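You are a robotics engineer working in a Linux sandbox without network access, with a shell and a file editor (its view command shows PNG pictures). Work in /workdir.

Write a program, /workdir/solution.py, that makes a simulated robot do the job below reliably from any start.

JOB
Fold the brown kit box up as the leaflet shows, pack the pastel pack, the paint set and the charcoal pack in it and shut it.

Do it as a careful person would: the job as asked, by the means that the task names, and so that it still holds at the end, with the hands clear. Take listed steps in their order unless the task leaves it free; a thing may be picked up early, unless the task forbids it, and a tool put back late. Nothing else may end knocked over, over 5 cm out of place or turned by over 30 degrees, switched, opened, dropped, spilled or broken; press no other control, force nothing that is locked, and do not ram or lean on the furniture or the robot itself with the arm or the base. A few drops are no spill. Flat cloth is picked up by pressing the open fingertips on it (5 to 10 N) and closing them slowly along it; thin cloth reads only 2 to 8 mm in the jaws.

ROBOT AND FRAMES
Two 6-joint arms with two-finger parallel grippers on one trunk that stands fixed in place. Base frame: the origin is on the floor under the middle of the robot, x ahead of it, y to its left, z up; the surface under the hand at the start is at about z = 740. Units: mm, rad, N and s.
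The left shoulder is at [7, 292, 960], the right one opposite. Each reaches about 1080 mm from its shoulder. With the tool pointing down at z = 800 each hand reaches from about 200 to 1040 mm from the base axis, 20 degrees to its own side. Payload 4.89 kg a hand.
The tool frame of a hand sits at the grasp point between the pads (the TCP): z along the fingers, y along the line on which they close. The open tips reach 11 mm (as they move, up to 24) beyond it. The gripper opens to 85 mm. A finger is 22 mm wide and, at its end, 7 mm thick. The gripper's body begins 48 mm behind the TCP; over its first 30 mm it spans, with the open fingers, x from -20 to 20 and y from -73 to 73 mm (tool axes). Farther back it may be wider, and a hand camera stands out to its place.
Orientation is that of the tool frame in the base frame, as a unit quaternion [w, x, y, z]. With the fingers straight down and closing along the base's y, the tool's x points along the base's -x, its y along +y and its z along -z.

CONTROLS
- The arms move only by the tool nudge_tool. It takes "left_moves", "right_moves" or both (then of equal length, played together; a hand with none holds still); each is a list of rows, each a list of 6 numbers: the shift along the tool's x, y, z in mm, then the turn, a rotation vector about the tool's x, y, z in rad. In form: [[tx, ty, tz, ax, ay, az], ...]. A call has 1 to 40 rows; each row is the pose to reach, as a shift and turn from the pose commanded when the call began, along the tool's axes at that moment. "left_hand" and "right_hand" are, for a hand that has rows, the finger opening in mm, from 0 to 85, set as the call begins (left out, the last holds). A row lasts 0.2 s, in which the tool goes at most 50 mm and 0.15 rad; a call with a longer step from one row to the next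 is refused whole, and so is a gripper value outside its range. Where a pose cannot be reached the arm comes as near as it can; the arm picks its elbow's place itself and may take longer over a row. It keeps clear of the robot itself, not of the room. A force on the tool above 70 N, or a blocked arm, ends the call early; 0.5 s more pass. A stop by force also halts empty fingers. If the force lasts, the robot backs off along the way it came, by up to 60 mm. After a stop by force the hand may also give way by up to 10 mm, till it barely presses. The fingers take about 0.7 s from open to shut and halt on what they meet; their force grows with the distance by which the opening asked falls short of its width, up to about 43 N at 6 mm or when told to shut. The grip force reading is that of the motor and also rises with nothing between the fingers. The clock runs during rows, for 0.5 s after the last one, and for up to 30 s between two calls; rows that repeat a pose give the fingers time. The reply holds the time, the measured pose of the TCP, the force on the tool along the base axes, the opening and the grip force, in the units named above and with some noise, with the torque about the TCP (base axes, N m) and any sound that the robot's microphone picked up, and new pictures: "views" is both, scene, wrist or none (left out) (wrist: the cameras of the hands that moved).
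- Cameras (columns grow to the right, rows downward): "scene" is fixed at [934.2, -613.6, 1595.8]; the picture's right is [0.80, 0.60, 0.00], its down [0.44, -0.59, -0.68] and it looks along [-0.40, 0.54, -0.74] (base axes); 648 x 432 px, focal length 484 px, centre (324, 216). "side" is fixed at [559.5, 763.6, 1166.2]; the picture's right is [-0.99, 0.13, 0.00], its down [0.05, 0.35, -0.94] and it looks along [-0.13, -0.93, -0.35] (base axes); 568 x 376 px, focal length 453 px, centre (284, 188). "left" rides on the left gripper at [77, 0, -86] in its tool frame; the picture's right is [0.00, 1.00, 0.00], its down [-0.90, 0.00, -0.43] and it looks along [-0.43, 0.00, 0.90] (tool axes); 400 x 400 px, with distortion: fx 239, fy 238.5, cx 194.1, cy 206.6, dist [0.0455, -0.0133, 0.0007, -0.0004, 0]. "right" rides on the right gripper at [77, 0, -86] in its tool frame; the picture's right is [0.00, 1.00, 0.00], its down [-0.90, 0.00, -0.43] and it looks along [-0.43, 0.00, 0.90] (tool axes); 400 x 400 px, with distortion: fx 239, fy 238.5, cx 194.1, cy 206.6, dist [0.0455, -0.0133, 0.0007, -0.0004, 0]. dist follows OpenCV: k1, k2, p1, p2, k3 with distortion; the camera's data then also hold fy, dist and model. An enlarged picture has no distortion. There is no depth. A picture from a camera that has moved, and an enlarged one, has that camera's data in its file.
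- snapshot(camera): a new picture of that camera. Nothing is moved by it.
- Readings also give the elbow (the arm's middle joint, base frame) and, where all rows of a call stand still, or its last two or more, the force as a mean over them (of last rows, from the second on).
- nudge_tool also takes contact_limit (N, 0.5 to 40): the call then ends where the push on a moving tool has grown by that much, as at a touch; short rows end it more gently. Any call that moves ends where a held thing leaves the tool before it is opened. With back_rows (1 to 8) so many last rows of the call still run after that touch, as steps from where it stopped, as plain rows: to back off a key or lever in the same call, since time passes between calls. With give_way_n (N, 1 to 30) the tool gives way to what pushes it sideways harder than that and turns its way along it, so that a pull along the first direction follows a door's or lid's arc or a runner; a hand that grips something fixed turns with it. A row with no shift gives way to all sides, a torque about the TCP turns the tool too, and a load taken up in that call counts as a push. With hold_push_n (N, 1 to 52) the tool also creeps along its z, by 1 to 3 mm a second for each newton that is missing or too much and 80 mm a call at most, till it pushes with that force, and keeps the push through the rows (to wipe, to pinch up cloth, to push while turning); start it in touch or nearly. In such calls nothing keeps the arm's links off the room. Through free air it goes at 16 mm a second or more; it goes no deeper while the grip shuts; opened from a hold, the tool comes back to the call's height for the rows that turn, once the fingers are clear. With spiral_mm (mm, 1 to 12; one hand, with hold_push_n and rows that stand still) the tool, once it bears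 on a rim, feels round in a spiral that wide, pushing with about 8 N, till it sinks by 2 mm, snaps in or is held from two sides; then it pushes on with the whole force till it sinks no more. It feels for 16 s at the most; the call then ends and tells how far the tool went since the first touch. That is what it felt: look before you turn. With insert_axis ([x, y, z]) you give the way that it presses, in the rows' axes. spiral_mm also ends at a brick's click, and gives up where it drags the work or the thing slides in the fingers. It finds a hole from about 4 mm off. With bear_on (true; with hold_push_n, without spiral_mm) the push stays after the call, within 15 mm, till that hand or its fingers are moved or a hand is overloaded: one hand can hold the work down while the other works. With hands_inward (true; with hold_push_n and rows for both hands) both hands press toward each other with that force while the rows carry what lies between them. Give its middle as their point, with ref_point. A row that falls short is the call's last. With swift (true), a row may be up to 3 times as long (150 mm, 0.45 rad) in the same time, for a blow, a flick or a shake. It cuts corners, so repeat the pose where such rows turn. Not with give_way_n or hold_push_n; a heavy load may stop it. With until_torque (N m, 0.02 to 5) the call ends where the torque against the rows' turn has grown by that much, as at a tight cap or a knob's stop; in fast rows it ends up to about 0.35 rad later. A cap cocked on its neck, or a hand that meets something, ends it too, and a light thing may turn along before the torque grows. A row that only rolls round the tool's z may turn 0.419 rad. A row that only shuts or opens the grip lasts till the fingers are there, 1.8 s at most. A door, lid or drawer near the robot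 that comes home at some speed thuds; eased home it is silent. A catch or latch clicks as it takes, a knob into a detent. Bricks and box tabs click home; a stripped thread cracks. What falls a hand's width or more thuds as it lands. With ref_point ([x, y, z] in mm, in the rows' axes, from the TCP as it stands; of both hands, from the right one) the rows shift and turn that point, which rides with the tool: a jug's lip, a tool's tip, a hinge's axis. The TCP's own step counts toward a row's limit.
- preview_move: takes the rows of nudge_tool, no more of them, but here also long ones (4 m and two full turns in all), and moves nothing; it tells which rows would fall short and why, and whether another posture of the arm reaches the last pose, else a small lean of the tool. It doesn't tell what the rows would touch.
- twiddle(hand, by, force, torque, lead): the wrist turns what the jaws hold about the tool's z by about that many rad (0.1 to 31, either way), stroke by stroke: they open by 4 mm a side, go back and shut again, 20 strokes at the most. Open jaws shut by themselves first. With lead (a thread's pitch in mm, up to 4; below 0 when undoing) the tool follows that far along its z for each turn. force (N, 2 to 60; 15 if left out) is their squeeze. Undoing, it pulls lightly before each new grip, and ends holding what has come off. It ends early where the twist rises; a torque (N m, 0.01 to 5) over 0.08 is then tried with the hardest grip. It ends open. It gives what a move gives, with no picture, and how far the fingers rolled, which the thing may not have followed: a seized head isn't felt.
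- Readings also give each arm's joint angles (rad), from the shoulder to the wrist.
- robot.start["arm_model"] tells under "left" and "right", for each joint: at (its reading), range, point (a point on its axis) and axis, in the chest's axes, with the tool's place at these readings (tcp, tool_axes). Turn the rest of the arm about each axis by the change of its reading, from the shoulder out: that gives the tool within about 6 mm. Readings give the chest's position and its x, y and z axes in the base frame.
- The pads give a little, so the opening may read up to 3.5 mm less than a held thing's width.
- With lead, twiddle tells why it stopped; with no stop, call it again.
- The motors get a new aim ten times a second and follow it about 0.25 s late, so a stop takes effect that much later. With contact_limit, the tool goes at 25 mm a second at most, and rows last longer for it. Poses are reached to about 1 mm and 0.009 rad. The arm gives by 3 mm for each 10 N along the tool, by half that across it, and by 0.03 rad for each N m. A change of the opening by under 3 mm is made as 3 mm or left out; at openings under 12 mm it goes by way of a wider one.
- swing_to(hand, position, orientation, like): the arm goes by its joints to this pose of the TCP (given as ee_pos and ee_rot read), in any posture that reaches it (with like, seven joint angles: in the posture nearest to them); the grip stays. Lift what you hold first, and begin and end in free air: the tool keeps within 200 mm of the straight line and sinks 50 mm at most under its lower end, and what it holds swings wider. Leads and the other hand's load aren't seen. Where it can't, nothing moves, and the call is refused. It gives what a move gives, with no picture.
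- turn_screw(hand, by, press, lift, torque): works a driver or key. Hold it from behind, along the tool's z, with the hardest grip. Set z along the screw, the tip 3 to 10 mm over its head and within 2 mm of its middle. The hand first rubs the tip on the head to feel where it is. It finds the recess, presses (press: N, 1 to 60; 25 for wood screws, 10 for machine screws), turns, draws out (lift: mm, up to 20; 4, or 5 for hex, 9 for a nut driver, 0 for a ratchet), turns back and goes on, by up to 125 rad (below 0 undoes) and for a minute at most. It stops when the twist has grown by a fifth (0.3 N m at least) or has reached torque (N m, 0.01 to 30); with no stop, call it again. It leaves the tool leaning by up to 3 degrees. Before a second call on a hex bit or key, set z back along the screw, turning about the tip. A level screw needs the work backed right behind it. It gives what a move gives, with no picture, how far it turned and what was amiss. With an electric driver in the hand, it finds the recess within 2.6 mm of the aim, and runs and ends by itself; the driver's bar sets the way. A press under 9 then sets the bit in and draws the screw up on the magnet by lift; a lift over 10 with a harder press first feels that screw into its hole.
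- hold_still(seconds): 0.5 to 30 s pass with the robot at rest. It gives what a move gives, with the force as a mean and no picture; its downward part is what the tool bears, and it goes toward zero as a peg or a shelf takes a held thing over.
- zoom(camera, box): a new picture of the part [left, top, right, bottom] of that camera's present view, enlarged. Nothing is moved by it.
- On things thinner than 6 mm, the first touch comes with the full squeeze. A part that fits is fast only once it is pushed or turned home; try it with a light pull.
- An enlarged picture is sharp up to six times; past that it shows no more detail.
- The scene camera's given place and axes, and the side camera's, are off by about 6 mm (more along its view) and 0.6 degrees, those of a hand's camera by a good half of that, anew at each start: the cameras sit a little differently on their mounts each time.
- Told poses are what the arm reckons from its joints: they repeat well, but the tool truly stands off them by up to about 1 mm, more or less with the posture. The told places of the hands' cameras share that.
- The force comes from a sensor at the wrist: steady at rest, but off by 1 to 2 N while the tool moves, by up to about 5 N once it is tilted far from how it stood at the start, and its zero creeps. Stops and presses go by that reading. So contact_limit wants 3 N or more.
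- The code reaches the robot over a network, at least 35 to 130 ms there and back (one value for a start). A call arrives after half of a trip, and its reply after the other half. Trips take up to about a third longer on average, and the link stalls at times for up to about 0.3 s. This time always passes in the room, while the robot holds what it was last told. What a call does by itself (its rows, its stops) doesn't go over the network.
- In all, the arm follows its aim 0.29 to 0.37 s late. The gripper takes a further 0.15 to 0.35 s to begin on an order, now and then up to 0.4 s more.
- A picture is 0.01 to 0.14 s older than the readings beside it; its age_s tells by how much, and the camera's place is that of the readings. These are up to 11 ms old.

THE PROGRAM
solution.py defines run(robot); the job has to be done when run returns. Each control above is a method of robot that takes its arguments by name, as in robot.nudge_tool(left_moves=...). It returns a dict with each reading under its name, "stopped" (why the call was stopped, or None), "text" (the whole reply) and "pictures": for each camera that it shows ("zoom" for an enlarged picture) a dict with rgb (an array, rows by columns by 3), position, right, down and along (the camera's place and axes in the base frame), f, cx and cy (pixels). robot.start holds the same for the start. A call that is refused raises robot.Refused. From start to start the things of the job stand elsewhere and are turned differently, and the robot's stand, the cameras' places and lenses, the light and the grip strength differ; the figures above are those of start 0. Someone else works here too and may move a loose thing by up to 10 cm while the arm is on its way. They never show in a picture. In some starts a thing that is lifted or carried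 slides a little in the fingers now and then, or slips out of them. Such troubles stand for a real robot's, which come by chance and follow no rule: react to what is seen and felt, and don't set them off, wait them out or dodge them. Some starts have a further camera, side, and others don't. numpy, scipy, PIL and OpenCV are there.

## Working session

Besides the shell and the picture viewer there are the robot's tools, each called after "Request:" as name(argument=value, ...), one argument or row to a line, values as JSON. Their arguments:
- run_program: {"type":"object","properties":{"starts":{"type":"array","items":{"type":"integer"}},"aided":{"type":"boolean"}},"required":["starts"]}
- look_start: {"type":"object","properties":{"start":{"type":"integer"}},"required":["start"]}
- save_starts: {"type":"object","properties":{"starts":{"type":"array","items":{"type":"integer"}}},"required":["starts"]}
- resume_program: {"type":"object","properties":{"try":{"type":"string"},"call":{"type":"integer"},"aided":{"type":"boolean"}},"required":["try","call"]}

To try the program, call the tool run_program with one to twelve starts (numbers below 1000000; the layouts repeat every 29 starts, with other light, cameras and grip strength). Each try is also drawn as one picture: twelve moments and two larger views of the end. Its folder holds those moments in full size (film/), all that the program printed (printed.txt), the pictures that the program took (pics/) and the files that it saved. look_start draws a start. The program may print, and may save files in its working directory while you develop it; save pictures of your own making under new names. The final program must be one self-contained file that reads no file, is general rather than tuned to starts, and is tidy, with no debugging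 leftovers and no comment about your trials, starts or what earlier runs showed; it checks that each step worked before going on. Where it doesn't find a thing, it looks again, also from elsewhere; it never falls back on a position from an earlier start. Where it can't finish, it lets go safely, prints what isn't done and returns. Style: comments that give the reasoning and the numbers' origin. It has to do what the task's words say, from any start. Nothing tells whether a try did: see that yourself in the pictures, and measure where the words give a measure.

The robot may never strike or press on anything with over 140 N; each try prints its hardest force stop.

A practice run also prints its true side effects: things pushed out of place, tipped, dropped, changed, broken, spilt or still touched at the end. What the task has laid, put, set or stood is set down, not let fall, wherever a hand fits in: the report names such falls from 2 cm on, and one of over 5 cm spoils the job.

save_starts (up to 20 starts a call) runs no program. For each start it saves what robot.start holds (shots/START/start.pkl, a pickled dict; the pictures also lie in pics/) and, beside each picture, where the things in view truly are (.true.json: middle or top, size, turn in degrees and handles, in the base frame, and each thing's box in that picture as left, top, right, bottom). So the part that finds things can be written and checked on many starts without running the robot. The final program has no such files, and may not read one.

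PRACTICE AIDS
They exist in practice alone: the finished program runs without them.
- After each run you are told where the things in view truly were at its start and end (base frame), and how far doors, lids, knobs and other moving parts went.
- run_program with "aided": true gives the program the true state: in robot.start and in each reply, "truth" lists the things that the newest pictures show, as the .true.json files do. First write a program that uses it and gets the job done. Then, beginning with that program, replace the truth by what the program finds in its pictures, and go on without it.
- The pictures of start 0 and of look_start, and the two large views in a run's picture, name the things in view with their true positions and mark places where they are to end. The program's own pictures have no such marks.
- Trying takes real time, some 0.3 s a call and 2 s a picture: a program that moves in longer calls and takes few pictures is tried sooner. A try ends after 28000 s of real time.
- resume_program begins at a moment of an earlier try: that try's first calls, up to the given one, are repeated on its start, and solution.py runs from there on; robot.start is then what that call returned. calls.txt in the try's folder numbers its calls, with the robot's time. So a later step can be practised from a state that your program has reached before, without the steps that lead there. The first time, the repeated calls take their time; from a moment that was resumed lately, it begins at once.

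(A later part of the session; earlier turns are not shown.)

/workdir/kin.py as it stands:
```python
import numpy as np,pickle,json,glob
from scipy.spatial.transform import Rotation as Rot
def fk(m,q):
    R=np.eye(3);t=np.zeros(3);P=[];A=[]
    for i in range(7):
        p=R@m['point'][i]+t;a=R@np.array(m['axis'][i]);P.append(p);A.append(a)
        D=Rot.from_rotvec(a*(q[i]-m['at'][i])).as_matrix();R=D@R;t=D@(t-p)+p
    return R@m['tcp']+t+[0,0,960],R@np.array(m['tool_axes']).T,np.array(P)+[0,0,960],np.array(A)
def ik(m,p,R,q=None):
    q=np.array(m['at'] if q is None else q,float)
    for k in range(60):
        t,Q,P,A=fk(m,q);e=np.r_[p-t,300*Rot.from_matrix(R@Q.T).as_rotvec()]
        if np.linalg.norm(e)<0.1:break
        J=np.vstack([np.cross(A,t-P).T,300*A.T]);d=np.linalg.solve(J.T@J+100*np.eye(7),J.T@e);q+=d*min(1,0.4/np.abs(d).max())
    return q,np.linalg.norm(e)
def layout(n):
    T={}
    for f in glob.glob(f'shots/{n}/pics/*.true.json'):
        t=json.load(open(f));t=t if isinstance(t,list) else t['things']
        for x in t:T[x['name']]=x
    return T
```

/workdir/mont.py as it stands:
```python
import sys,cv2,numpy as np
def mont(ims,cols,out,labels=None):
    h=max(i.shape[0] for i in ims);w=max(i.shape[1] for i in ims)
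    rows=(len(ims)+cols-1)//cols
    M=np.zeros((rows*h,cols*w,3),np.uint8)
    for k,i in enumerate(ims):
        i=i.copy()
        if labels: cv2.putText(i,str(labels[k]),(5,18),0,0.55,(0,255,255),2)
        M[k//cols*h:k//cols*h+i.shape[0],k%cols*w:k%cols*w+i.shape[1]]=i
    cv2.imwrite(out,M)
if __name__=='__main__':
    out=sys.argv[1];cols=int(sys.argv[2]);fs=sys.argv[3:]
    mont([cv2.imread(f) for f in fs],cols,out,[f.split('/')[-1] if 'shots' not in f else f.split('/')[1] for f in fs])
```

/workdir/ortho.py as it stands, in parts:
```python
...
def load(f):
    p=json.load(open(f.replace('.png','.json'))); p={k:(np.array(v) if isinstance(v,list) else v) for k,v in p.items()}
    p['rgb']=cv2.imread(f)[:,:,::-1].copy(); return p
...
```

```bash
cd /workdir && for n in 024 025 026 028; do echo "=== $n"; sed -n '/^def run/,$p' runs/${n}_start2/solution.py; cut -c1-200 runs/${n}_start2/printed.txt | head -70; done
```

```text
=== 024
def run(robot):
    b=resumed(robot,'left'); lookall(b)
    b.press('right',(25,0),0,lean=25,f=28)
    b.front_up('left')
    print('t',b.last['time'])
    b.roll_in('left')
    lookall(b)
  resumed t217 L [-1.  2. 25.] R [-0.  0. -0.] lbear=95 lfear=94 lside=78 rbear=93 rfear=93 rside=81
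  look t222 L [1. 1. 0.] R [ 0. -0. -0.]
   !! left err 4.1 []
  engage left z 0.0 gap -6.3 [(2.0, 2.2), (3.2, 2.4), (5.3, 3.2), (6.3, 2.8), (8.7, 3.0), (8.8, 2.9), (11.0, 3.5)]
  36 t252 L [-0.  0.  0.] R [-1.  0. 29.] brown kit box@[ 428. -108.  741.  -73.    0.]
  engage left z -0.0 gap -6.3 [(1.8, 2.3), (1.6, 2.3), (2.0, 2.7), (4.2, 3.2), (5.9, 2.7), (8.3, 3.1), (10.4, 3.4)]
  36 t274 L [-7. -2.  3.] R [ 1.  1. 28.] innewall=23 walltop=15
  peak t280 L [-2. -1.  1.] R [ 1.  1. 28.] fwall=5 innewall=123 walltop=11
  rest t287 L [0. 1. 0.] R [ 1.  1. 29.] fwall=1 innewall=71 walltop=1
  around t293 L [0. 1. 0.] R [ 1.  1. 28.]
  pinched 2.0 t295 L [5. 2. 0.] R [ 0.  0. 29.] innewall=86
  30 t297 L [ 5.  1. -5.] R [-0.  0. 29.] fwall=29 innewall=59
  60 t299 L [ 0.  1. -4.] R [-1.  1. 29.] fwall=58 innewall=34 walltop=-2
  89 t301 L [-1. -0. -1.] R [-0.  1. 29.] fwall=86 innewall=7
  rest t314 L [1. 0. 1.] R [-0.  1. 29.] fwall=50 innewall=31
  rest t315 L [-0.  0.  0.] R [-0. -0. 29.] fwall=48
t 314.7
  upright t322 L [-1.  1.  1.] R [-0.  1. 29.] fwall=71 innewall=51 walltop=2
  level t325 L [-2.  0.  2.] R [-0.  0. 29.] fwall=93 innewall=73 lfear=105 rfear=108 walltop=7
  down t328 L [ 2. -2.  5.] R [-1.  1. 29.] fwall=85 innewall=82 lfear=95 lside=80 rfear=93
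  caught -64.6 t329 L [-1.  1.  4.] R [ 0.  1. 29.] fwall=92 lfear=104 lside=82 rfear=99
  g36 39.2 3.9  t332 L [-2. -1.  8.] R [ 0.  1. 28.] innewall=85 rfear=104 walltop=5
   !! left err 4.8 []
  g31 35.2 5.4  t333 L [-2. -1. 10.] R [ 0.  1. 29.] fwall=94 lfear=118 rfear=118
   !! left err 5.6 []
  g26 34.0 20.2  t336 L [-2. -2. 12.] R [-0.  0. 28.] lfear=115 rfear=115
   !! left err 8.3 []
  g21 34.0 19.7  t337 L [ 1.  2. 18.] R [-0.  0. 28.] fwall=92 lfear=113 rfear=113
   !! left err 9.3 []
  g16 34.8 18.8  t338 L [ 2. -0. 20.] R [ 0.  1. 28.] fwall=89 innewall=87 lfear=109 rfear=109 rside=82 walltop=7
   !! left err 10.4 []
  g12 34.8 18.2  t340 L [ 2.  2. 22.] R [ 0.  1. 28.] lfear=108 rfear=107
   !! left err 10.6 []
  g7 35.2 18.0  t341 L [ 4.  4. 23.] R [ 0.  0. 28.] fwall=86 innewall=90 lfear=105 rfear=105
   !! left err 4.5 []
  open t348 L [-1. -2. 10.] R [ 0.  1. 28.] fwall=82 innewall=104 lfear=90 lside=86 rfear=89 rside=86
  up t349 L [-0.  0. -0.] R [-1.  1. 29.] fwall=53 innewall=51 walltop=2
  look t354 L [-0.  0.  0.] R [-0.  0.  0.]
=== 025
def run(robot):
    b=X(robot); b.frame(); lookall(b)
    for h in H:
        sg=SG[h]; o=OTHER[h]
        b.press(o,(0,-35*sg),-90*sg)
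        b.fold2(h,(0,86*sg),90*sg,53.3,144,dwell=20)
        for e in (-1,1): b.ear2(h,e)
        b.square_side(h)
        lookall(b)
    print('t',b.last['time'])
    b.press('right',(25,0),0,lean=25,f=28)
    b.front_up('left')
    print('t',b.last['time']); b.frame()
    b.roll_in('left')
    lookall(b)
  look t4 L [0. 1. 0.] R [0. 0. 0.]
  engage left z 0.2 gap -3.9 [(4.5, 2.3), (7.1, 3.4), (7.0, 3.6), (9.9, 3.9)]
  36 t28 L [-3.  8.  3.] R [-4. -1. 24.] lside=37
  peak t34 L [-2.  3.  3.] R [-3. -1. 24.] lbear=-7 lfear=-7 lside=142
  rest t57 L [0. 0. 0.] R [-2. -1. 24.] lbear=-1 lfear=-1 lside=85
  30 t64 L [0. 1. 0.] R [-3.  1. 24.] lfear=27
  60 t66 L [-0.  1.  0.] R [-3.  0. 24.] lfear=54
  90 t68 L [-0.  0.  0.] R [-3.  1. 24.] lfear=87 lside=86
  120 t70 L [-0. -0.  0.] R [-3.  1. 24.] lfear=114
  146 t72 L [ 0. -0.  0.] R [-2.  0. 24.] lfear=146 lside=84
  rest t81 L [1. 0. 0.] R [-2.  0. 23.] brown kit box@[ 427. -109.  741.  -73.    0.] lfear=86 lside=82
  30 t89 L [ 0.  2. -0.] R [-1.  0. 26.] lbear=31
  60 t91 L [ 1.  1. -0.] R [-1.  1. 26.] lbear=58 lside=83
  90 t93 L [0. 1. 0.] R [-1.  1. 26.] lbear=91 lside=86
  120 t95 L [ 1.  0. -0.] R [-1.  0. 26.] lbear=118
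  146 t97 L [ 1. -0. -0.] R [-1.  0. 26.] lbear=148 lside=84
  rest t106 L [ 0.  0. -0.] R [-1. -0. 26.] lbear=87 lside=82
  squared t112 L [-0.  1.  0.] R [-1.  0. 26.] lside=89
  rest t119 L [ 0.  0. -0.] R [-1.  0. 26.] lside=86
  look t124 L [ 0.  1. -0.] R [-1. -0.  0.]
  engage right z 0.2 gap -3.1 [(5.3, 2.5), (7.7, 2.4), (10.7, 2.5)]
  36 t147 L [-1.  4. 26.] R [ 0. -1.  0.] rside=6
  engage right z -0.1 gap -3.9 [(3.2, 2.5), (4.6, 1.9), (7.5, 2.0), (10.1, 2.2)]
  36 t165 L [-1.  4. 26.] R [ 0. -2. -1.] rside=42
  engage right z 0.1 gap -4.7 [(1.9, 2.1), (3.1, 2.3), (4.5, 2.5), (6.9, 2.8), (8.1, 1.7)]
  36 t185 L [-2.  4. 26.] R [ 2. -3. -0.] rside=44
  peak t191 L [-1.  4. 26.] R [ 1. -4.  4.] rbear=-9 rfear=-9 rside=143
  rest t215 L [-1.  4. 26.] R [ 0. -0.  0.] rbear=-1 rfear=-1 rside=86
  30 t221 L [-1.  3. 25.] R [ 0. -1.  0.] rfear=30
  60 t223 L [-1.  3. 25.] R [-1. -2.  0.] rfear=56
  90 t225 L [-1.  3. 26.] R [-0. -1.  0.] rfear=88 rside=88
  120 t227 L [-1.  2. 26.] R [-0. -2.  1.] rfear=115
  146 t229 L [-1.  3. 26.] R [ 0. -0.  1.] rfear=146 rside=84
  rest t239 L [-1.  2. 26.] R [ 0. -1.  0.] rfear=86 rside=82
  30 t248 L [-0.  2. 25.] R [ 0. -0.  0.] rbear=31
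  60 t250 L [-0.  2. 26.] R [ 0.  0. -1.] rbear=59
  90 t252 L [-0.  2. 25.] R [ 0. -0.  0.] rbear=90 rside=86
  120 t254 L [-0.  2. 26.] R [ 0. -0. -0.] rbear=117
  146 t256 L [-1.  2. 26.] R [1. 0. 0.] rbear=146 rside=84
  rest t266 L [-0.  2. 26.] R [-0.  0.  0.] rbear=86 rside=83
  squared t273 L [-0.  2. 26.] R [ 0. -2.  0.] rside=92
  rest t280 L [-0.  2. 26.] R [-0.  0.  0.] rside=86
  look t284 L [0. 0. 0.] R [-0. -0.  0.]
t 284.3
  engage left z 0.1 gap -6.3 [(1.4, 2.2), (3.0, 2.1), (5.2, 2.6), (5.1, 2.5), (7.6, 2.9), (7.7, 2.9), (9.9, 3.3)]
  36 t315 L [-6. -1.  3.] R [-1.  1. 28.] innewall=22 walltop=16
  peak t322 L [-2.  1.  3.] R [-1.  1. 29.] brown kit box@[ 429. -108.  741.  -73.    0.] innewall=156 walltop=21
  rest t330 L [0. 0. 0.] R [-1.  0. 28.] innewall=91 walltop=9
  root 120.4 t337 L [-0.  0.  0.] R [-1.  1. 29.] innewall=94
  15 t339 L [-6. -2.  0.] R [-1.  1. 29.] fwall=14 innewall=92
  30 t341 L [-6. -1.  2.] R [ 0.  1. 28.] fwall=28
  45 t343 L [-4. -0.  1.] R [ 0.  1. 28.] fwall=43
   !! left err 4.3 []
  60 t345 L [-9.  0.  9.] R [ 0.  0. 28.] fwall=52
   !! left err 12.3 []
  75 t347 L [-15.   4.  28.] R [ 1.  1. 28.] fwall=66 walltop=13
   !! left err 18.9 []
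  87 t349 L [-11.  10.  45.] R [ 1.  0. 27.] fwall=82 lfear=88 rfear=89
  rest t362 L [0. 1. 0.] R [ 1.  1. 29.] fwall=41 lfear=86 rfear=86 walltop=9
t 362.1
  around t368 L [0. 1. 1.] R [ 1.  1. 29.]
  upright t372 L [-1.  0.  1.] R [ 1.  0. 28.] fwall=86 lfear=89 rfear=89 rside=85
   !! left err 0.0 ['stopped in row 4 (left hand): the held thing left the tool; the commanded pose is now the measured one']
  over t374 L [1. 0. 3.] R [ 1.  1. 29.] fwall=88 innewall=85 lfear=117 lside=82 rfear=117 rside=82
   !! left err 4.8 ["stopped in row 6 (left hand): the force on the tool changed by as much as was asked; the commanded pose now lies on the row's line, as far along as the tool got"]
  down t376 L [0. 0. 2.] R [ 2.  1. 28.] fwall=92 innewall=87 lfear=122 lside=85 rfear=106 rside=85
   !! left err 16.9 []
  g36 37.6 10.0  t377 L [ 1.  7. 33.] R [ 2.  0. 28.] lfear=124 lside=86 rfear=116
   !! left err 23.2 []
  g31 35.6 21.9  t379 L [ 2. 11. 48.] R [ 2.  0. 28.] innewall=89
=== 026
def run(robot):
    b=resumed(robot,'right',28)
    b.roll2('left',shots=True)
    lookall(b)
  resumed t363 L [0. 1. 0.] R [ 1.  0. 29.] fwall=41 innewall=91 lbear=87 lfear=86 lside=85 rbear=86 rfear=86 rside=85 walltop=9
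  around t370 L [0. 1. 1.] R [ 1.  1. 29.]
  upright t374 L [-1.  1.  0.] R [ 1.  0. 28.] fwall=81 lfear=88 rfear=88
  g64 t377 L [-1.  0.  2.] R [ 1.  0. 29.] fwall=85
  g54 t379 L [-0.  0.  1.] R [ 1.  0. 29.]
  g44 t382 L [-1.  1.  1.] R [ 1.  0. 29.]
  g36 t385 L [-0.  1.  0.] R [ 1.  1. 29.]
  lean12 t387 L [-1.  0.  1.] R [ 1.  1. 28.] fwall=88 innewall=94
  down t389 L [0. 1. 1.] R [ 1.  0. 29.] innewall=106
    moved t390 L [0. 0. 1.] R [ 0.  0. 29.] innewall=116 walltop=11
  g30 29.6 0.5  t392 L [1. 0. 2.] R [ 1.  1. 28.] innewall=119 walltop=12
    moved t393 L [1. 2. 4.] R [ 0.  0. 29.] fwall=90 innewall=121 walltop=19
  g24 24.8 2.4  t395 L [ 3. -0.  2.] R [ 0.  0. 29.] innewall=123 lside=86 walltop=21
    moved t396 L [ 3. -0.  1.] R [ 0.  0. 29.] rside=87 walltop=26
   !! left err 0.0 ['stopped in row 2 (left hand): the held thing left the tool; the commanded pose is now the measured one']
  g18 18.8 7.0  t398 L [-1.  0.  1.] R [ 1.  0. 28.] innewall=131 lfear=90 rfear=90 walltop=24
    moved t400 L [3. 1. 1.] R [ 1.  0. 29.] innewall=129 walltop=32
  g12 12.8 4.3  t402 L [-0.  3.  1.] R [ 0.  0. 29.] walltop=39
    moved t403 L [ 3.  1. -0.] R [ 0.  0. 28.] lside=88 walltop=45
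  g6 7.2 3.9  t405 L [1. 0. 0.] R [ 0.  0. 29.] innewall=126 walltop=51
  g0 6.0 37.7  t407 L [0. 0. 0.] R [ 0.  1. 29.] walltop=53
  open t408 L [1. 1. 1.] R [ 0.  1. 28.] innewall=125 walltop=40
  up t410 L [-0.  1.  0.] R [ 0. -0. 28.] fwall=52 innewall=89 lfear=86 lside=86 rfear=86 walltop=23
  look t414 L [0. 0. 0.] R [-0. -0.  0.]
=== 028
def run(robot):
    b=resumed(robot,'right',28)
    h='right'; o='left'
    R=b.lean(-90,0,-10)
    b.travel(h,b.at([-62.5,-45,66],R),0,back=0,z=840); b.ang('above')
    for z in (58,56,54,52,50,48,46,44):
        b.go(h,[b.at([-62.5,-45,z],R)]*2); b.ang(f"z{z} {b.where(h)} {b.last[o+'_finger_gap']} {b.last[o+'_grip_force']} {b.last.get('sound','')}")
        if b.F(h)[2]>30: break
    b.shot('down')
    b.go(o,[b.cmd[o]]*2,3); b.ang(f"g3 {b.last[o+'_finger_gap']} {b.last[o+'_grip_force']} {b.last.get('sound','')}")
    b.go(o,[b.cmd[o]]*3,20); b.ang('open')
    b.up(h); b.ang('up');b.up(o)
    lookall(b); b.shot('end')
  resumed t406 L [0. 0. 0.] R [ 0.  0. 29.] fwall=90 innewall=126 lbear=87 lfear=90 lside=88 rbear=86 rfear=90 rside=88 walltop=52
  above t411 L [0. 1. 0.] R [-0. -0.  0.]
  z58 [-62.2 -44.7  59.1] 6.4 1.6  t412 L [0. 0. 0.] R [-2.  1.  5.] walltop=54
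  z56 [-62.1 -44.7  58.9] 6.4 1.6  t413 L [0. 0. 0.] R [-2. -0.  9.]
   !! right err 4.7 []
  z54 [-62.  -44.7  58.7] 6.4 1.4  t414 L [ 1. -0.  0.] R [-4. -0. 14.] innewall=124 walltop=56
   !! right err 6.2 []
  z52 [-60.2 -44.9  57.9] 6.4 1.6  t415 L [1. 0. 0.] R [-1. -0. 18.] innewall=119 walltop=60
   !! right err 7.9 []
  z50 [-60.1 -44.8  57.6] 6.4 1.8  t416 L [2. 0. 1.] R [-2. -1. 22.] innewall=115 walltop=65
   !! right err 9.0 []
  z48 [-59.7 -45.   56.5] 6.8 2.6  t418 L [2. 0. 1.] R [-3. -2. 26.] innewall=100 walltop=80
   !! right err 10.5 ['heard: click, click']
  z46 [-59.7 -44.9  56.1] 6.8 3.2  t419 L [2. 0. 0.] R [-2. -2. 31.] innewall=93 walltop=88
  g3 6.4 15.7  t421 L [ 2. -0.  0.] R [-3. -2. 30.]
  open t423 L [0. 1. 0.] R [-2. -2. 30.]
  up t424 L [0. 1. 0.] R [-0. -0. -0.]
  look t428 L [ 0.  1. -0.] R [0. 0. 0.]
```

```bash
cd /workdir && for n in 029 030 033; do echo "=== $n"; [ $n != 033 ] && sed -n '/^def run/,$p' runs/${n}_start2/solution.py; cut -c1-170 runs/${n}_start2/printed.txt | head -48; done; cat runs/033_start2/pics/385_zoom.json; python3 -c "
import cv2;print(cv2.imread('runs/033_start2/pics/385_zoom.png').shape)"; grep -n "preview" runs/032_start2/solution.py; python3 -c "
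import pickle
for o in pickle.load(open('runs/032_start2/prev.pkl','rb'))[:4]: print(o['text'])"
```

```text
=== 029
def run(robot):
    b=resumed(robot)
    b.go('left',b.cmd['left'],views='both'); b.frame()
    b.press('right',(142,0),-90,lean=35)
    b.fold2('left',(239.6,0),0,46,115,r=34,dwell=2,cam=180)
    lookall(b)
    for h in H:
        sg=SG[h]; o=OTHER[h]
        b.press(o,(180,-35*sg),-90*sg)
        b.fold2(h,(185,82.6*sg),90*sg,45.9,172,r=34,dwell=6)
        lookall(b)
    print('t',b.last['time'])
    for t in b.last['truth']:
        if not t['name'].startswith('brown'): print(t)
  resumed t430 L [ 0.  1. -0.] R [-0.  0.  0.] fwall=90 innewall=92 lbear=87 lside=89 rbear=86 rside=89 walltop=87
  engage left z 0.4 gap -1.5 [(7.3, -0.1)]
  36 t453 L [5. 3. 2.] R [-7.  1. 25.] lidflap=37
  peak t458 L [2. 0. 1.] R [-7.  0. 25.] lidflap=116
  rest t463 L [ 0.  0. -0.] R [-6.  0. 25.] lidflap=70
  look t469 L [0. 1. 0.] R [-0. -0.  0.]
  engage left z 0.2 gap -3.1 [(5.4, 2.9), (8.3, 3.6), (10.5, 4.0)]
  36 t492 L [-2.  8.  3.] R [-5. -2. 25.] llidwing=36 lidflap=64
  peak t499 L [-1.  1.  2.] R [-6. -2. 25.] llidwing=170
  rest t509 L [0. 0. 0.] R [-5. -2. 25.] llidwing=101
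  look t515 L [0. 1. 0.] R [ 0. -0.  0.]
  engage right z 0.3 gap -3.1 [(5.5, 2.0), (5.8, 1.9), (9.6, 2.0)]
  36 t540 L [-5.  3. 25.] R [ 1. -7.  2.] rlidwing=39
  peak t547 L [-5.  3. 24.] R [ 1. -1.  2.] rlidwing=171
  rest t557 L [-5.  3. 25.] R [-0. -1.  0.] rlidwing=101
  look t562 L [ 1.  1. -0.] R [-0. -0. -0.]
t 562.2
{'name': 'pastel pack', 'centre': [359.0, 138.0, 749.0], 'size': [95.0, 48.0, 18.0], 'yaw': -92.0, 'tilt': 0, 'foot_top_z': [740.0, 758.0]}
{'name': 'paint set', 'centre': [342.0, -332.0, 748.0], 'size': [80.0, 52.0, 17.0], 'yaw': 124.0, 'tilt': 0, 'foot_top_z': [740.0, 757.0]}
{'name': 'charcoal pack', 'centre': [499.0, -355.0, 748.0], 'size': [100.0, 32.0, 16.0], 'yaw': -172.0, 'tilt': 0, 'foot_top_z': [740.0, 756.0]}
=== 030
def run(robot):
    b=resumed(robot)
    b.go('left',b.cmd['left'],views='both'); b.frame()
    b.pinch_front('right')
    b.raise_lid('left')
    b.release('right'); lookall(b); b.shot('open',P=(40,0,60),half=150)
    print('t',b.last['time'])
    T=list(b.last['truth'])
    b.park('right')
    b.last['truth']=T; b.pack('left','pastel pack',(2,36))
    b.park('left')
    b.last['truth']=T; b.pack('right','paint set',(2,-35))
    R=b.ori(180)
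    b.travel('right',b.at([2,1.5,13],R),0,z=850); b.go('right',[b.at([2,1.5,10],R,g=40)]*4,40); b.ang('spread'); b.up('right',850)
    b.last['truth']=T; b.pack('right','charcoal pack',(2,1.5),depth=8)
    lookall(b); b.shot('packed',P=(0,0,30),half=110)
    print('t',b.last['time'])
  resumed t563 L [1. 1. 0.] R [-0. -1.  0.] fwall=90 innewall=92 lbear=87 llidwing=101 lside=89 rbear=86 rlidwing=101 rside=89 walltop=87
  pinched 6.4 18.6 t570 L [1. 0. 0.] R [-0. -0.  1.] innewall=93
  pinched 2.0 31.2 t576 L [2. 2. 0.] R [-2. -1.  1.] lidflap=90
  15 t580 L [2. 2. 0.] R [-2. -0.  1.] bwall=14 lid=21 lidflap=60
  45 t584 L [1. 1. 1.] R [-1.  0.  0.] brown kit box@[ 432. -109.  742.  -73.    1.] bwall=39 lid=28 lidflap=58
  75 t588 L [1. 1. 2.] R [-1.  0.  1.] bwall=72 lid=25 lidflap=28 rbear=89
  88 t590 L [1. 1. 1.] R [-2.  0.  1.] bwall=86 lid=23 lidflap=16
  back t610 L [2. 1. 3.] R [-2. -2.  1.] bwall=36 lid=18 lidflap=61 rbear=86
  rest t614 L [0. 0. 1.] R [-1.  0.  1.] bwall=39 lid=11 lidflap=48
  look t620 L [0. 1. 1.] R [-0.  0.  0.] walltop=85
t 620.1
  grip 48.0 18.1 t636 L [-0.  0.  3.] R [-0. -1.  1.]
  weight pastel pack [ 0.   0.3 -1.3]
  set t645 L [0. 0. 1.] R [ 0. -1.  0.] pastel pack@[ 424.  -74.  752. -162.    0.]
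  placed t648 L [0. 1. 0.] R [-0. -1.  0.]
  grip 51.6 7.4 t660 L [0. 0. 1.] R [-0. -1.  0.]
  weight paint set [ 0.1  0.5 -1. ]
  set t669 L [1. 0. 1.] R [-1.  0.  0.] paint set@[ 446. -142.  753. -163.    0.]
  placed t672 L [1. 1. 1.] R [-0. -1. -0.] paint set@[ 446. -142.  750. -163.    0.]
  spread t676 L [0. 0. 0.] R [-1. -0.  9.] brown kit box@[ 430. -102.  741.  -73.    0.] paint set@[ 452. -156.  750. -163.    0.] pastel pack@[ 419.  -53.  751. -163.   
  grip 31.6 10.2 t686 L [1. 1. 0.] R [-0. -1.  0.]
  weight charcoal pack [-0.5  0.2 -0.3]
  set t694 L [1. 0. 0.] R [-1. -1.  0.] charcoal pack@[ 433. -107.  752. -163.    0.]
  placed t697 L [1. 0. 1.] R [-0. -1.  0.] charcoal pack@[ 433. -107.  750. -163.    0.]
  look t701 L [0. 1. 0.] R [ 0.  0. -0.]
t 701.0
=== 033
  resumed t621 L [0. 1. 0.] R [-0. -0.  0.] fwall=90 innewall=94 lbear=87 llidwing=101 lside=89 lid=11 lidflap=48 rbear=86 rlidwing=101 rside=89 walltop=85
  grip 48.0 18.2 t638 L [-1.  1.  2.] R [-0. -1.  0.] bwall=39
  weight pastel pack [ 0.2  0.3 -0.4]
  set t647 L [1. 0. 0.] R [ 0. -1. -0.] pastel pack@[ 423.  -74.  751. -163.    0.]
  placed t649 L [1. 0. 0.] R [-0. -1.  0.]
  grip 51.6 8.0 t662 L [0. 0. 1.] R [-0. -1.  1.]
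  weight paint set [-0.1  0.1 -1.2]
  set t671 L [1. 0. 0.] R [-1. -0.  0.] paint set@[ 445. -142.  753. -163.    0.]
  placed t673 L [0. 0. 0.] R [-0. -1. -1.] paint set@[ 445. -142.  750. -163.    0.]
  spread t678 L [1. 0. 0.] R [-0. -1.  1.] brown kit box@[ 429. -101.  741.  -73.    0.] paint set@[ 450. -155.  750. -162.    0.] pastel pack@[ 418.  -59.  751. -163.   
  grip 31.6 10.0 t688 L [0. 1. 0.] R [-0. -0.  1.]
  weight charcoal pack [-0.1 -0.2 -0.3]
  set t696 L [0. 0. 0.] R [-0. -1.  0.] charcoal pack@[ 433. -107.  750. -163.    0.]
  placed t699 L [1. 0. 0.] R [-0. -1. -0.]
  look t703 L [1. 1. 0.] R [-0. -0.  0.]
t 702.6
  39 t714 L [0. 1. 1.] R [-0. -0.  0.]
  46 t716 L [0. 1. 1.] R [-0.  0. -0.] bwall=50
  54 t717 L [0. 1. 1.] R [-0.  0.  0.] bwall=63 lid=14 rbear=88
  62 t719 L [1. 1. 1.] R [-0. -0.  0.] bwall=77 lbear=89 lid=16
[-11.4   3.9   3.5]
  behind t729 L [ 1.  1. -0.] R [ 0. -0.  0.]
  wall up t731 L [ 1.  1. -0.] R [-0.  0.  0.] brown kit box@[ 420. -104.  741.  -73.    0.] bwall=75 lid=14 charcoal pack@[ 424. -110.  750. -163.    0.] paint set@[ 441
  110 t736 L [0. 1. 0.] R [-0.  1. -0.] bwall=82 lid=19 lidflap=50
  125 t739 L [0. 1. 0.] R [-0.  1.  0.] bwall=89 lid=24 lidflap=64 rbear=90
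  140 t741 L [0. 1. 0.] R [-1. -0.  2.] bwall=90 lid=35 lidflap=88
  152 t743 L [0. 0. 0.] R [-1.  0.  1.] brown kit box@[ 425. -102.  741.  -72.    0.] bwall=83 lid=58 charcoal pack@[ 429. -108.  750. -162.    0.] paint set@[ 446. -156.
  162 t745 L [ 1.  0. -0.] R [-2. -1.  2.] brown kit box@[ 427. -101.  741.  -71.    0.] bwall=85 lid=66 lidflap=98 charcoal pack@[ 431. -106.  750. -161.    0.] paint se
  170 t746 L [1. 0. 0.] R [-2. -2.  1.] lid=72 lidflap=100
  178 t748 L [ 1.  1. -0.] R [-2. -1.  1.] bwall=87 lid=79
  off t751 L [0. 0. 0.] R [-1. -0.  0.] lidflap=95
  top t753 L [0. 0. 0.] R [-0. -0.  0.]
  80 t755 L [0. 0. 0.] R [-0. -1.  1.] lid=81
   !! right err 4.1 []
  70 t757 L [0. 0. 0.] R [-3. -2. 12.] lid=84 lidflap=94
   !! right err 12.6 []
  60 t758 L [0. 1. 0.] R [-9. -5. 35.] rlidwing=103
   !! right err 16.5 []
  55 t759 L [1. 1. 0.] R [-12.  -7.  46.] rlidwing=105 paint set@[ 450. -153.  750. -161.    0.]
   !! right err 18.6 []
  52 t760 L [1. 1. 0.] R [-13.  -7.  51.] lid=85 rlidwing=107
   !! right err 20.2 []
  49 t761 L [1. 1. 0.] R [-14.  -8.  56.] rlidwing=110 paint set@[ 450. -151.  750. -161.    0.]
  back off t773 L [0. 1. 0.] R [-0. -1. 16.] brown kit box@[ 429. -100.  741.  -71.    0.] innewall=90 lid=92 lidflap=86 rlidwing=132 walltop=91 charcoal pack@[ 433. -106
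   !! right err 4.2 []
  free t778 L [ 0.  1. -0.] R [ 0. -1.  0.] brown kit box@[434. -99. 741. -72.   0.] charcoal pack@[ 439. -104.  750. -163.    0.] paint set@[ 454. -146.  750. -162.    0
  later t798 L [ 0.  1. -0.] R [ 0. -1.  0.]
  look t802 L [ 0.  0. -0.] R [ 0. -1.  0.] lfear=90
{"position": [519.7, 1467.3, 1433.0], "right": [-0.9985, 0.0553, 0.0], "down": [0.0186, 0.3367, -0.9414], "along": [-0.052, -0.94, -0.3372], "f": 2898.7, "cx": 281.2, "cy": 28.1, "age_s": 0.028}(376, 568, 3)
370:            r=robot.preview_move(right_moves=rows('right',P))
right hand would fall short: row 16, 17, 18, 19, 20, 21, 22, 23, 24, 25, 26, 27, 28, 29, 30, 31, 32, 33, 34, 35, 36, 37, 38, 39, 40 (row 16: the arm would meet the other arm; short by 4.0 mm and 0.0 rad; no clear posture reaches the last pose from here; it does with the tool turned by [0.157, -0.209, 0.017] rad about the base axes)
every row is in reach
right hand would fall short: row 1, 2, 36, 37, 38, 39, 40 (row 1: the arm would meet the robot's body; short by 91.0 mm and 0.401 rad; no clear posture reaches the last pose from here; it does with the tool turned by [0.244, 0.105, 0.052] rad about the base axes)
right hand would fall short: row 1, 29, 30, 31, 32, 33, 34, 35, 36, 37, 38, 39, 40 (row 1: the arm would meet the robot's body; short by 9.0 mm and 0.035 rad; no clear posture reaches the last pose from here; it does with the tool turned by [0.192, -0.157, 0.07] rad about the base axes)
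```

```bash
cd /workdir && ls runs/025_start2/pics runs/029_start2/pics | grep -v json | tr '\n' ' '; python3 mont.py v/a.png 4 runs/025_start2/pics/00[12]_left.png runs/025_start2/pics/00[12]_right.png $(ls runs/025_start2/pics/*_left.png | sed -n 3,4p) $(ls runs/025_start2/pics/*_right.png | sed -n 3,4p) runs/033_start2/pics/383_left.png runs/033_start2/pics/383_right.png
```

```text
runs/025_start2/pics: 000_left.png 000_right.png 000_scene.png 000_side.png 001_left.png 001_right.png 001_scene.png 062_left.png 062_right.png 062_scene.png 142_left.png 142_right.png 142_scene.png 196_left.png 196_right.png 196_scene.png  runs/029_start2/pics: 242_left.png 242_right.png 242_scene.png 243_side.png 245_left.png 245_scene.png 262_left.png 262_right.png 262_scene.png 281_left.png 281_right.png 281_scene.png 300_left.png 300_right.png 300_scene.png 
```

View /workdir/v/a.png

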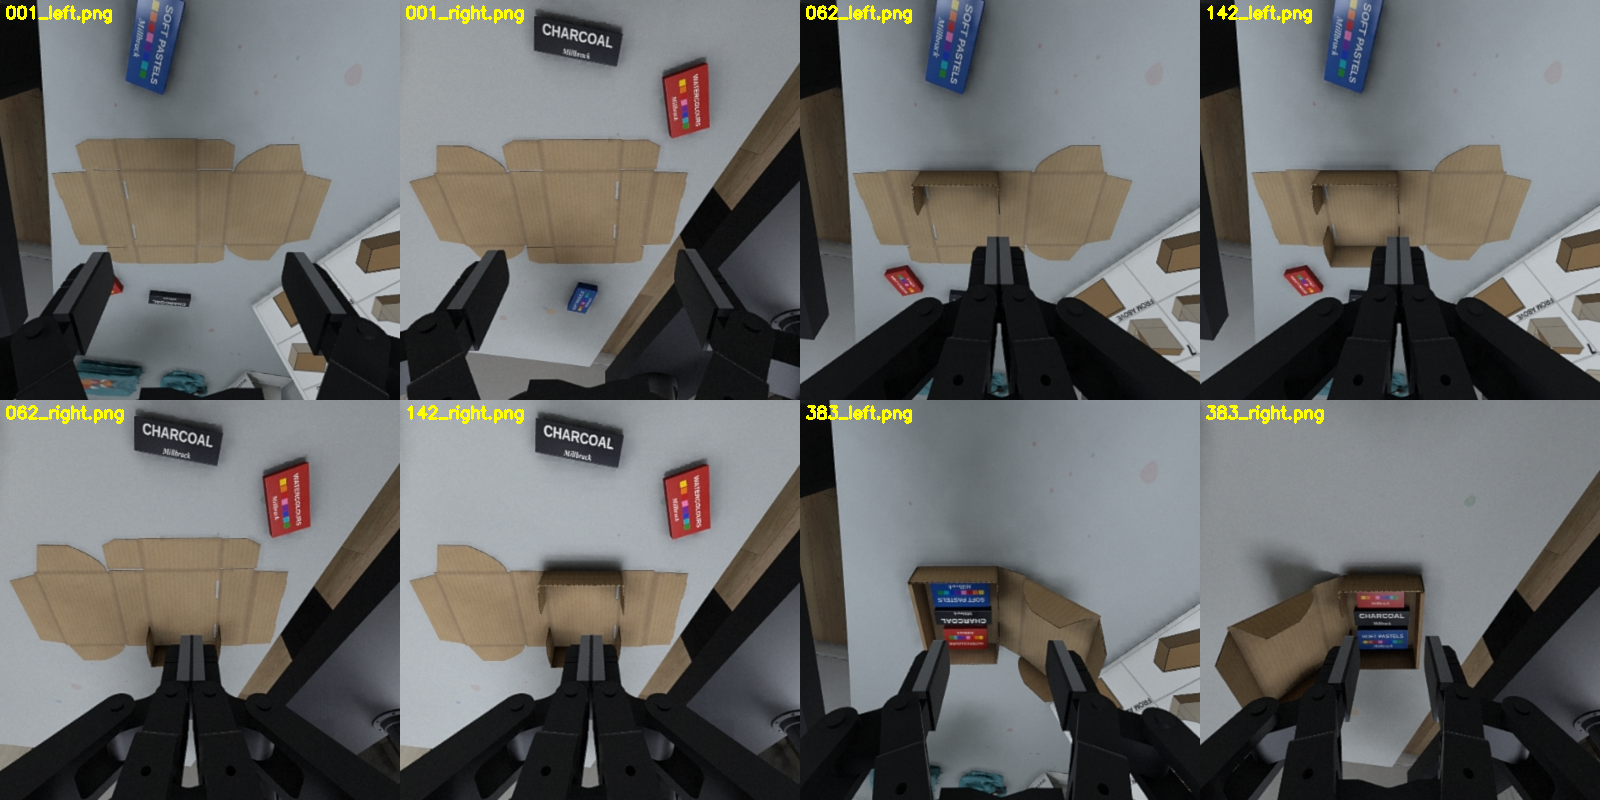

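```bash
cd /workdir && python3 -c "
from kin import *
for n in range(29):
    T=layout(n)
    print(n,[(k,[int(c) for c in t.get('centre',[])],[int(c) for c in t.get('size',[])]) for k,t in T.items() if not k.startswith(('brown','goal')) and k not in('pastel pack','paint set','charcoal pack')], 'side' if glob.glob(f'shots/{n}/pics/*side.png') else '')
"; python3 mont.py v/a.png 5 $(for n in 1 3 4 6 7 8 9 10 11 12 13 15 20 23 28; do echo shots/$n/pics/000_scene.png; done); python3 -c "
import cv2;i=cv2.imread('v/a.png');cv2.imwrite('v/a.png',cv2.resize(i,None,fx=.6,fy=.6,interpolation=cv2.INTER_AREA))"
```

```text
0 [] side
1 [('leaflet', [802, 117, 873], [420, 193, 265])] side
2 [('leaflet', [860, -158, 873], [420, 193, 265])] side
3 [('leaflet', [859, -99, 873], [420, 193, 265])] side
4 [] side
5 [('leaflet', [854, -24, 873], [420, 193, 265])] side
6 [('leaflet', [845, -13, 873], [420, 193, 265])] side
7 [('fox t-shirt', [683, -808, 776], [])] side
8 [] side
9 [('leaflet', [794, -97, 873], [420, 193, 265]), ('fox t-shirt', [633, -758, 776], [])] side
10 [('leaflet', [901, 51, 873], [420, 193, 265])] side
11 [] side
12 [] side
13 [('leaflet', [799, -22, 873], [420, 193, 265])] side
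14 [('leaflet', [854, -19, 873], [420, 193, 265])] side
15 [] side
16 [('fox t-shirt', [683, -758, 776], [])] side
17 [('leaflet', [800, 9, 873], [420, 193, 265]), ('fox t-shirt', [633, -808, 776], []), ('folded shirt', [363, -790, 750], [189, 229, 21])] side
18 [('leaflet', [794, 70, 873], [420, 193, 265])] side
19 [('leaflet', [853, -14, 873], [420, 193, 265])] side
20 [('leaflet', [806, -60, 873], [420, 193, 265])] side
21 [('leaflet', [803, -84, 873], [420, 193, 265]), ('fox t-shirt', [633, -808, 776], [])] side
22 [('leaflet', [806, -79, 873], [420, 193, 265])] side
23 [('leaflet', [893, -144, 873], [420, 193, 265])] side
24 [('leaflet', [860, 6, 873], [420, 193, 265])] side
25 [] side
26 [('leaflet', [896, -19, 873], [420, 193, 265])] side
27 [('leaflet', [899, -49, 873], [420, 193, 265])] side
28 [] side
```

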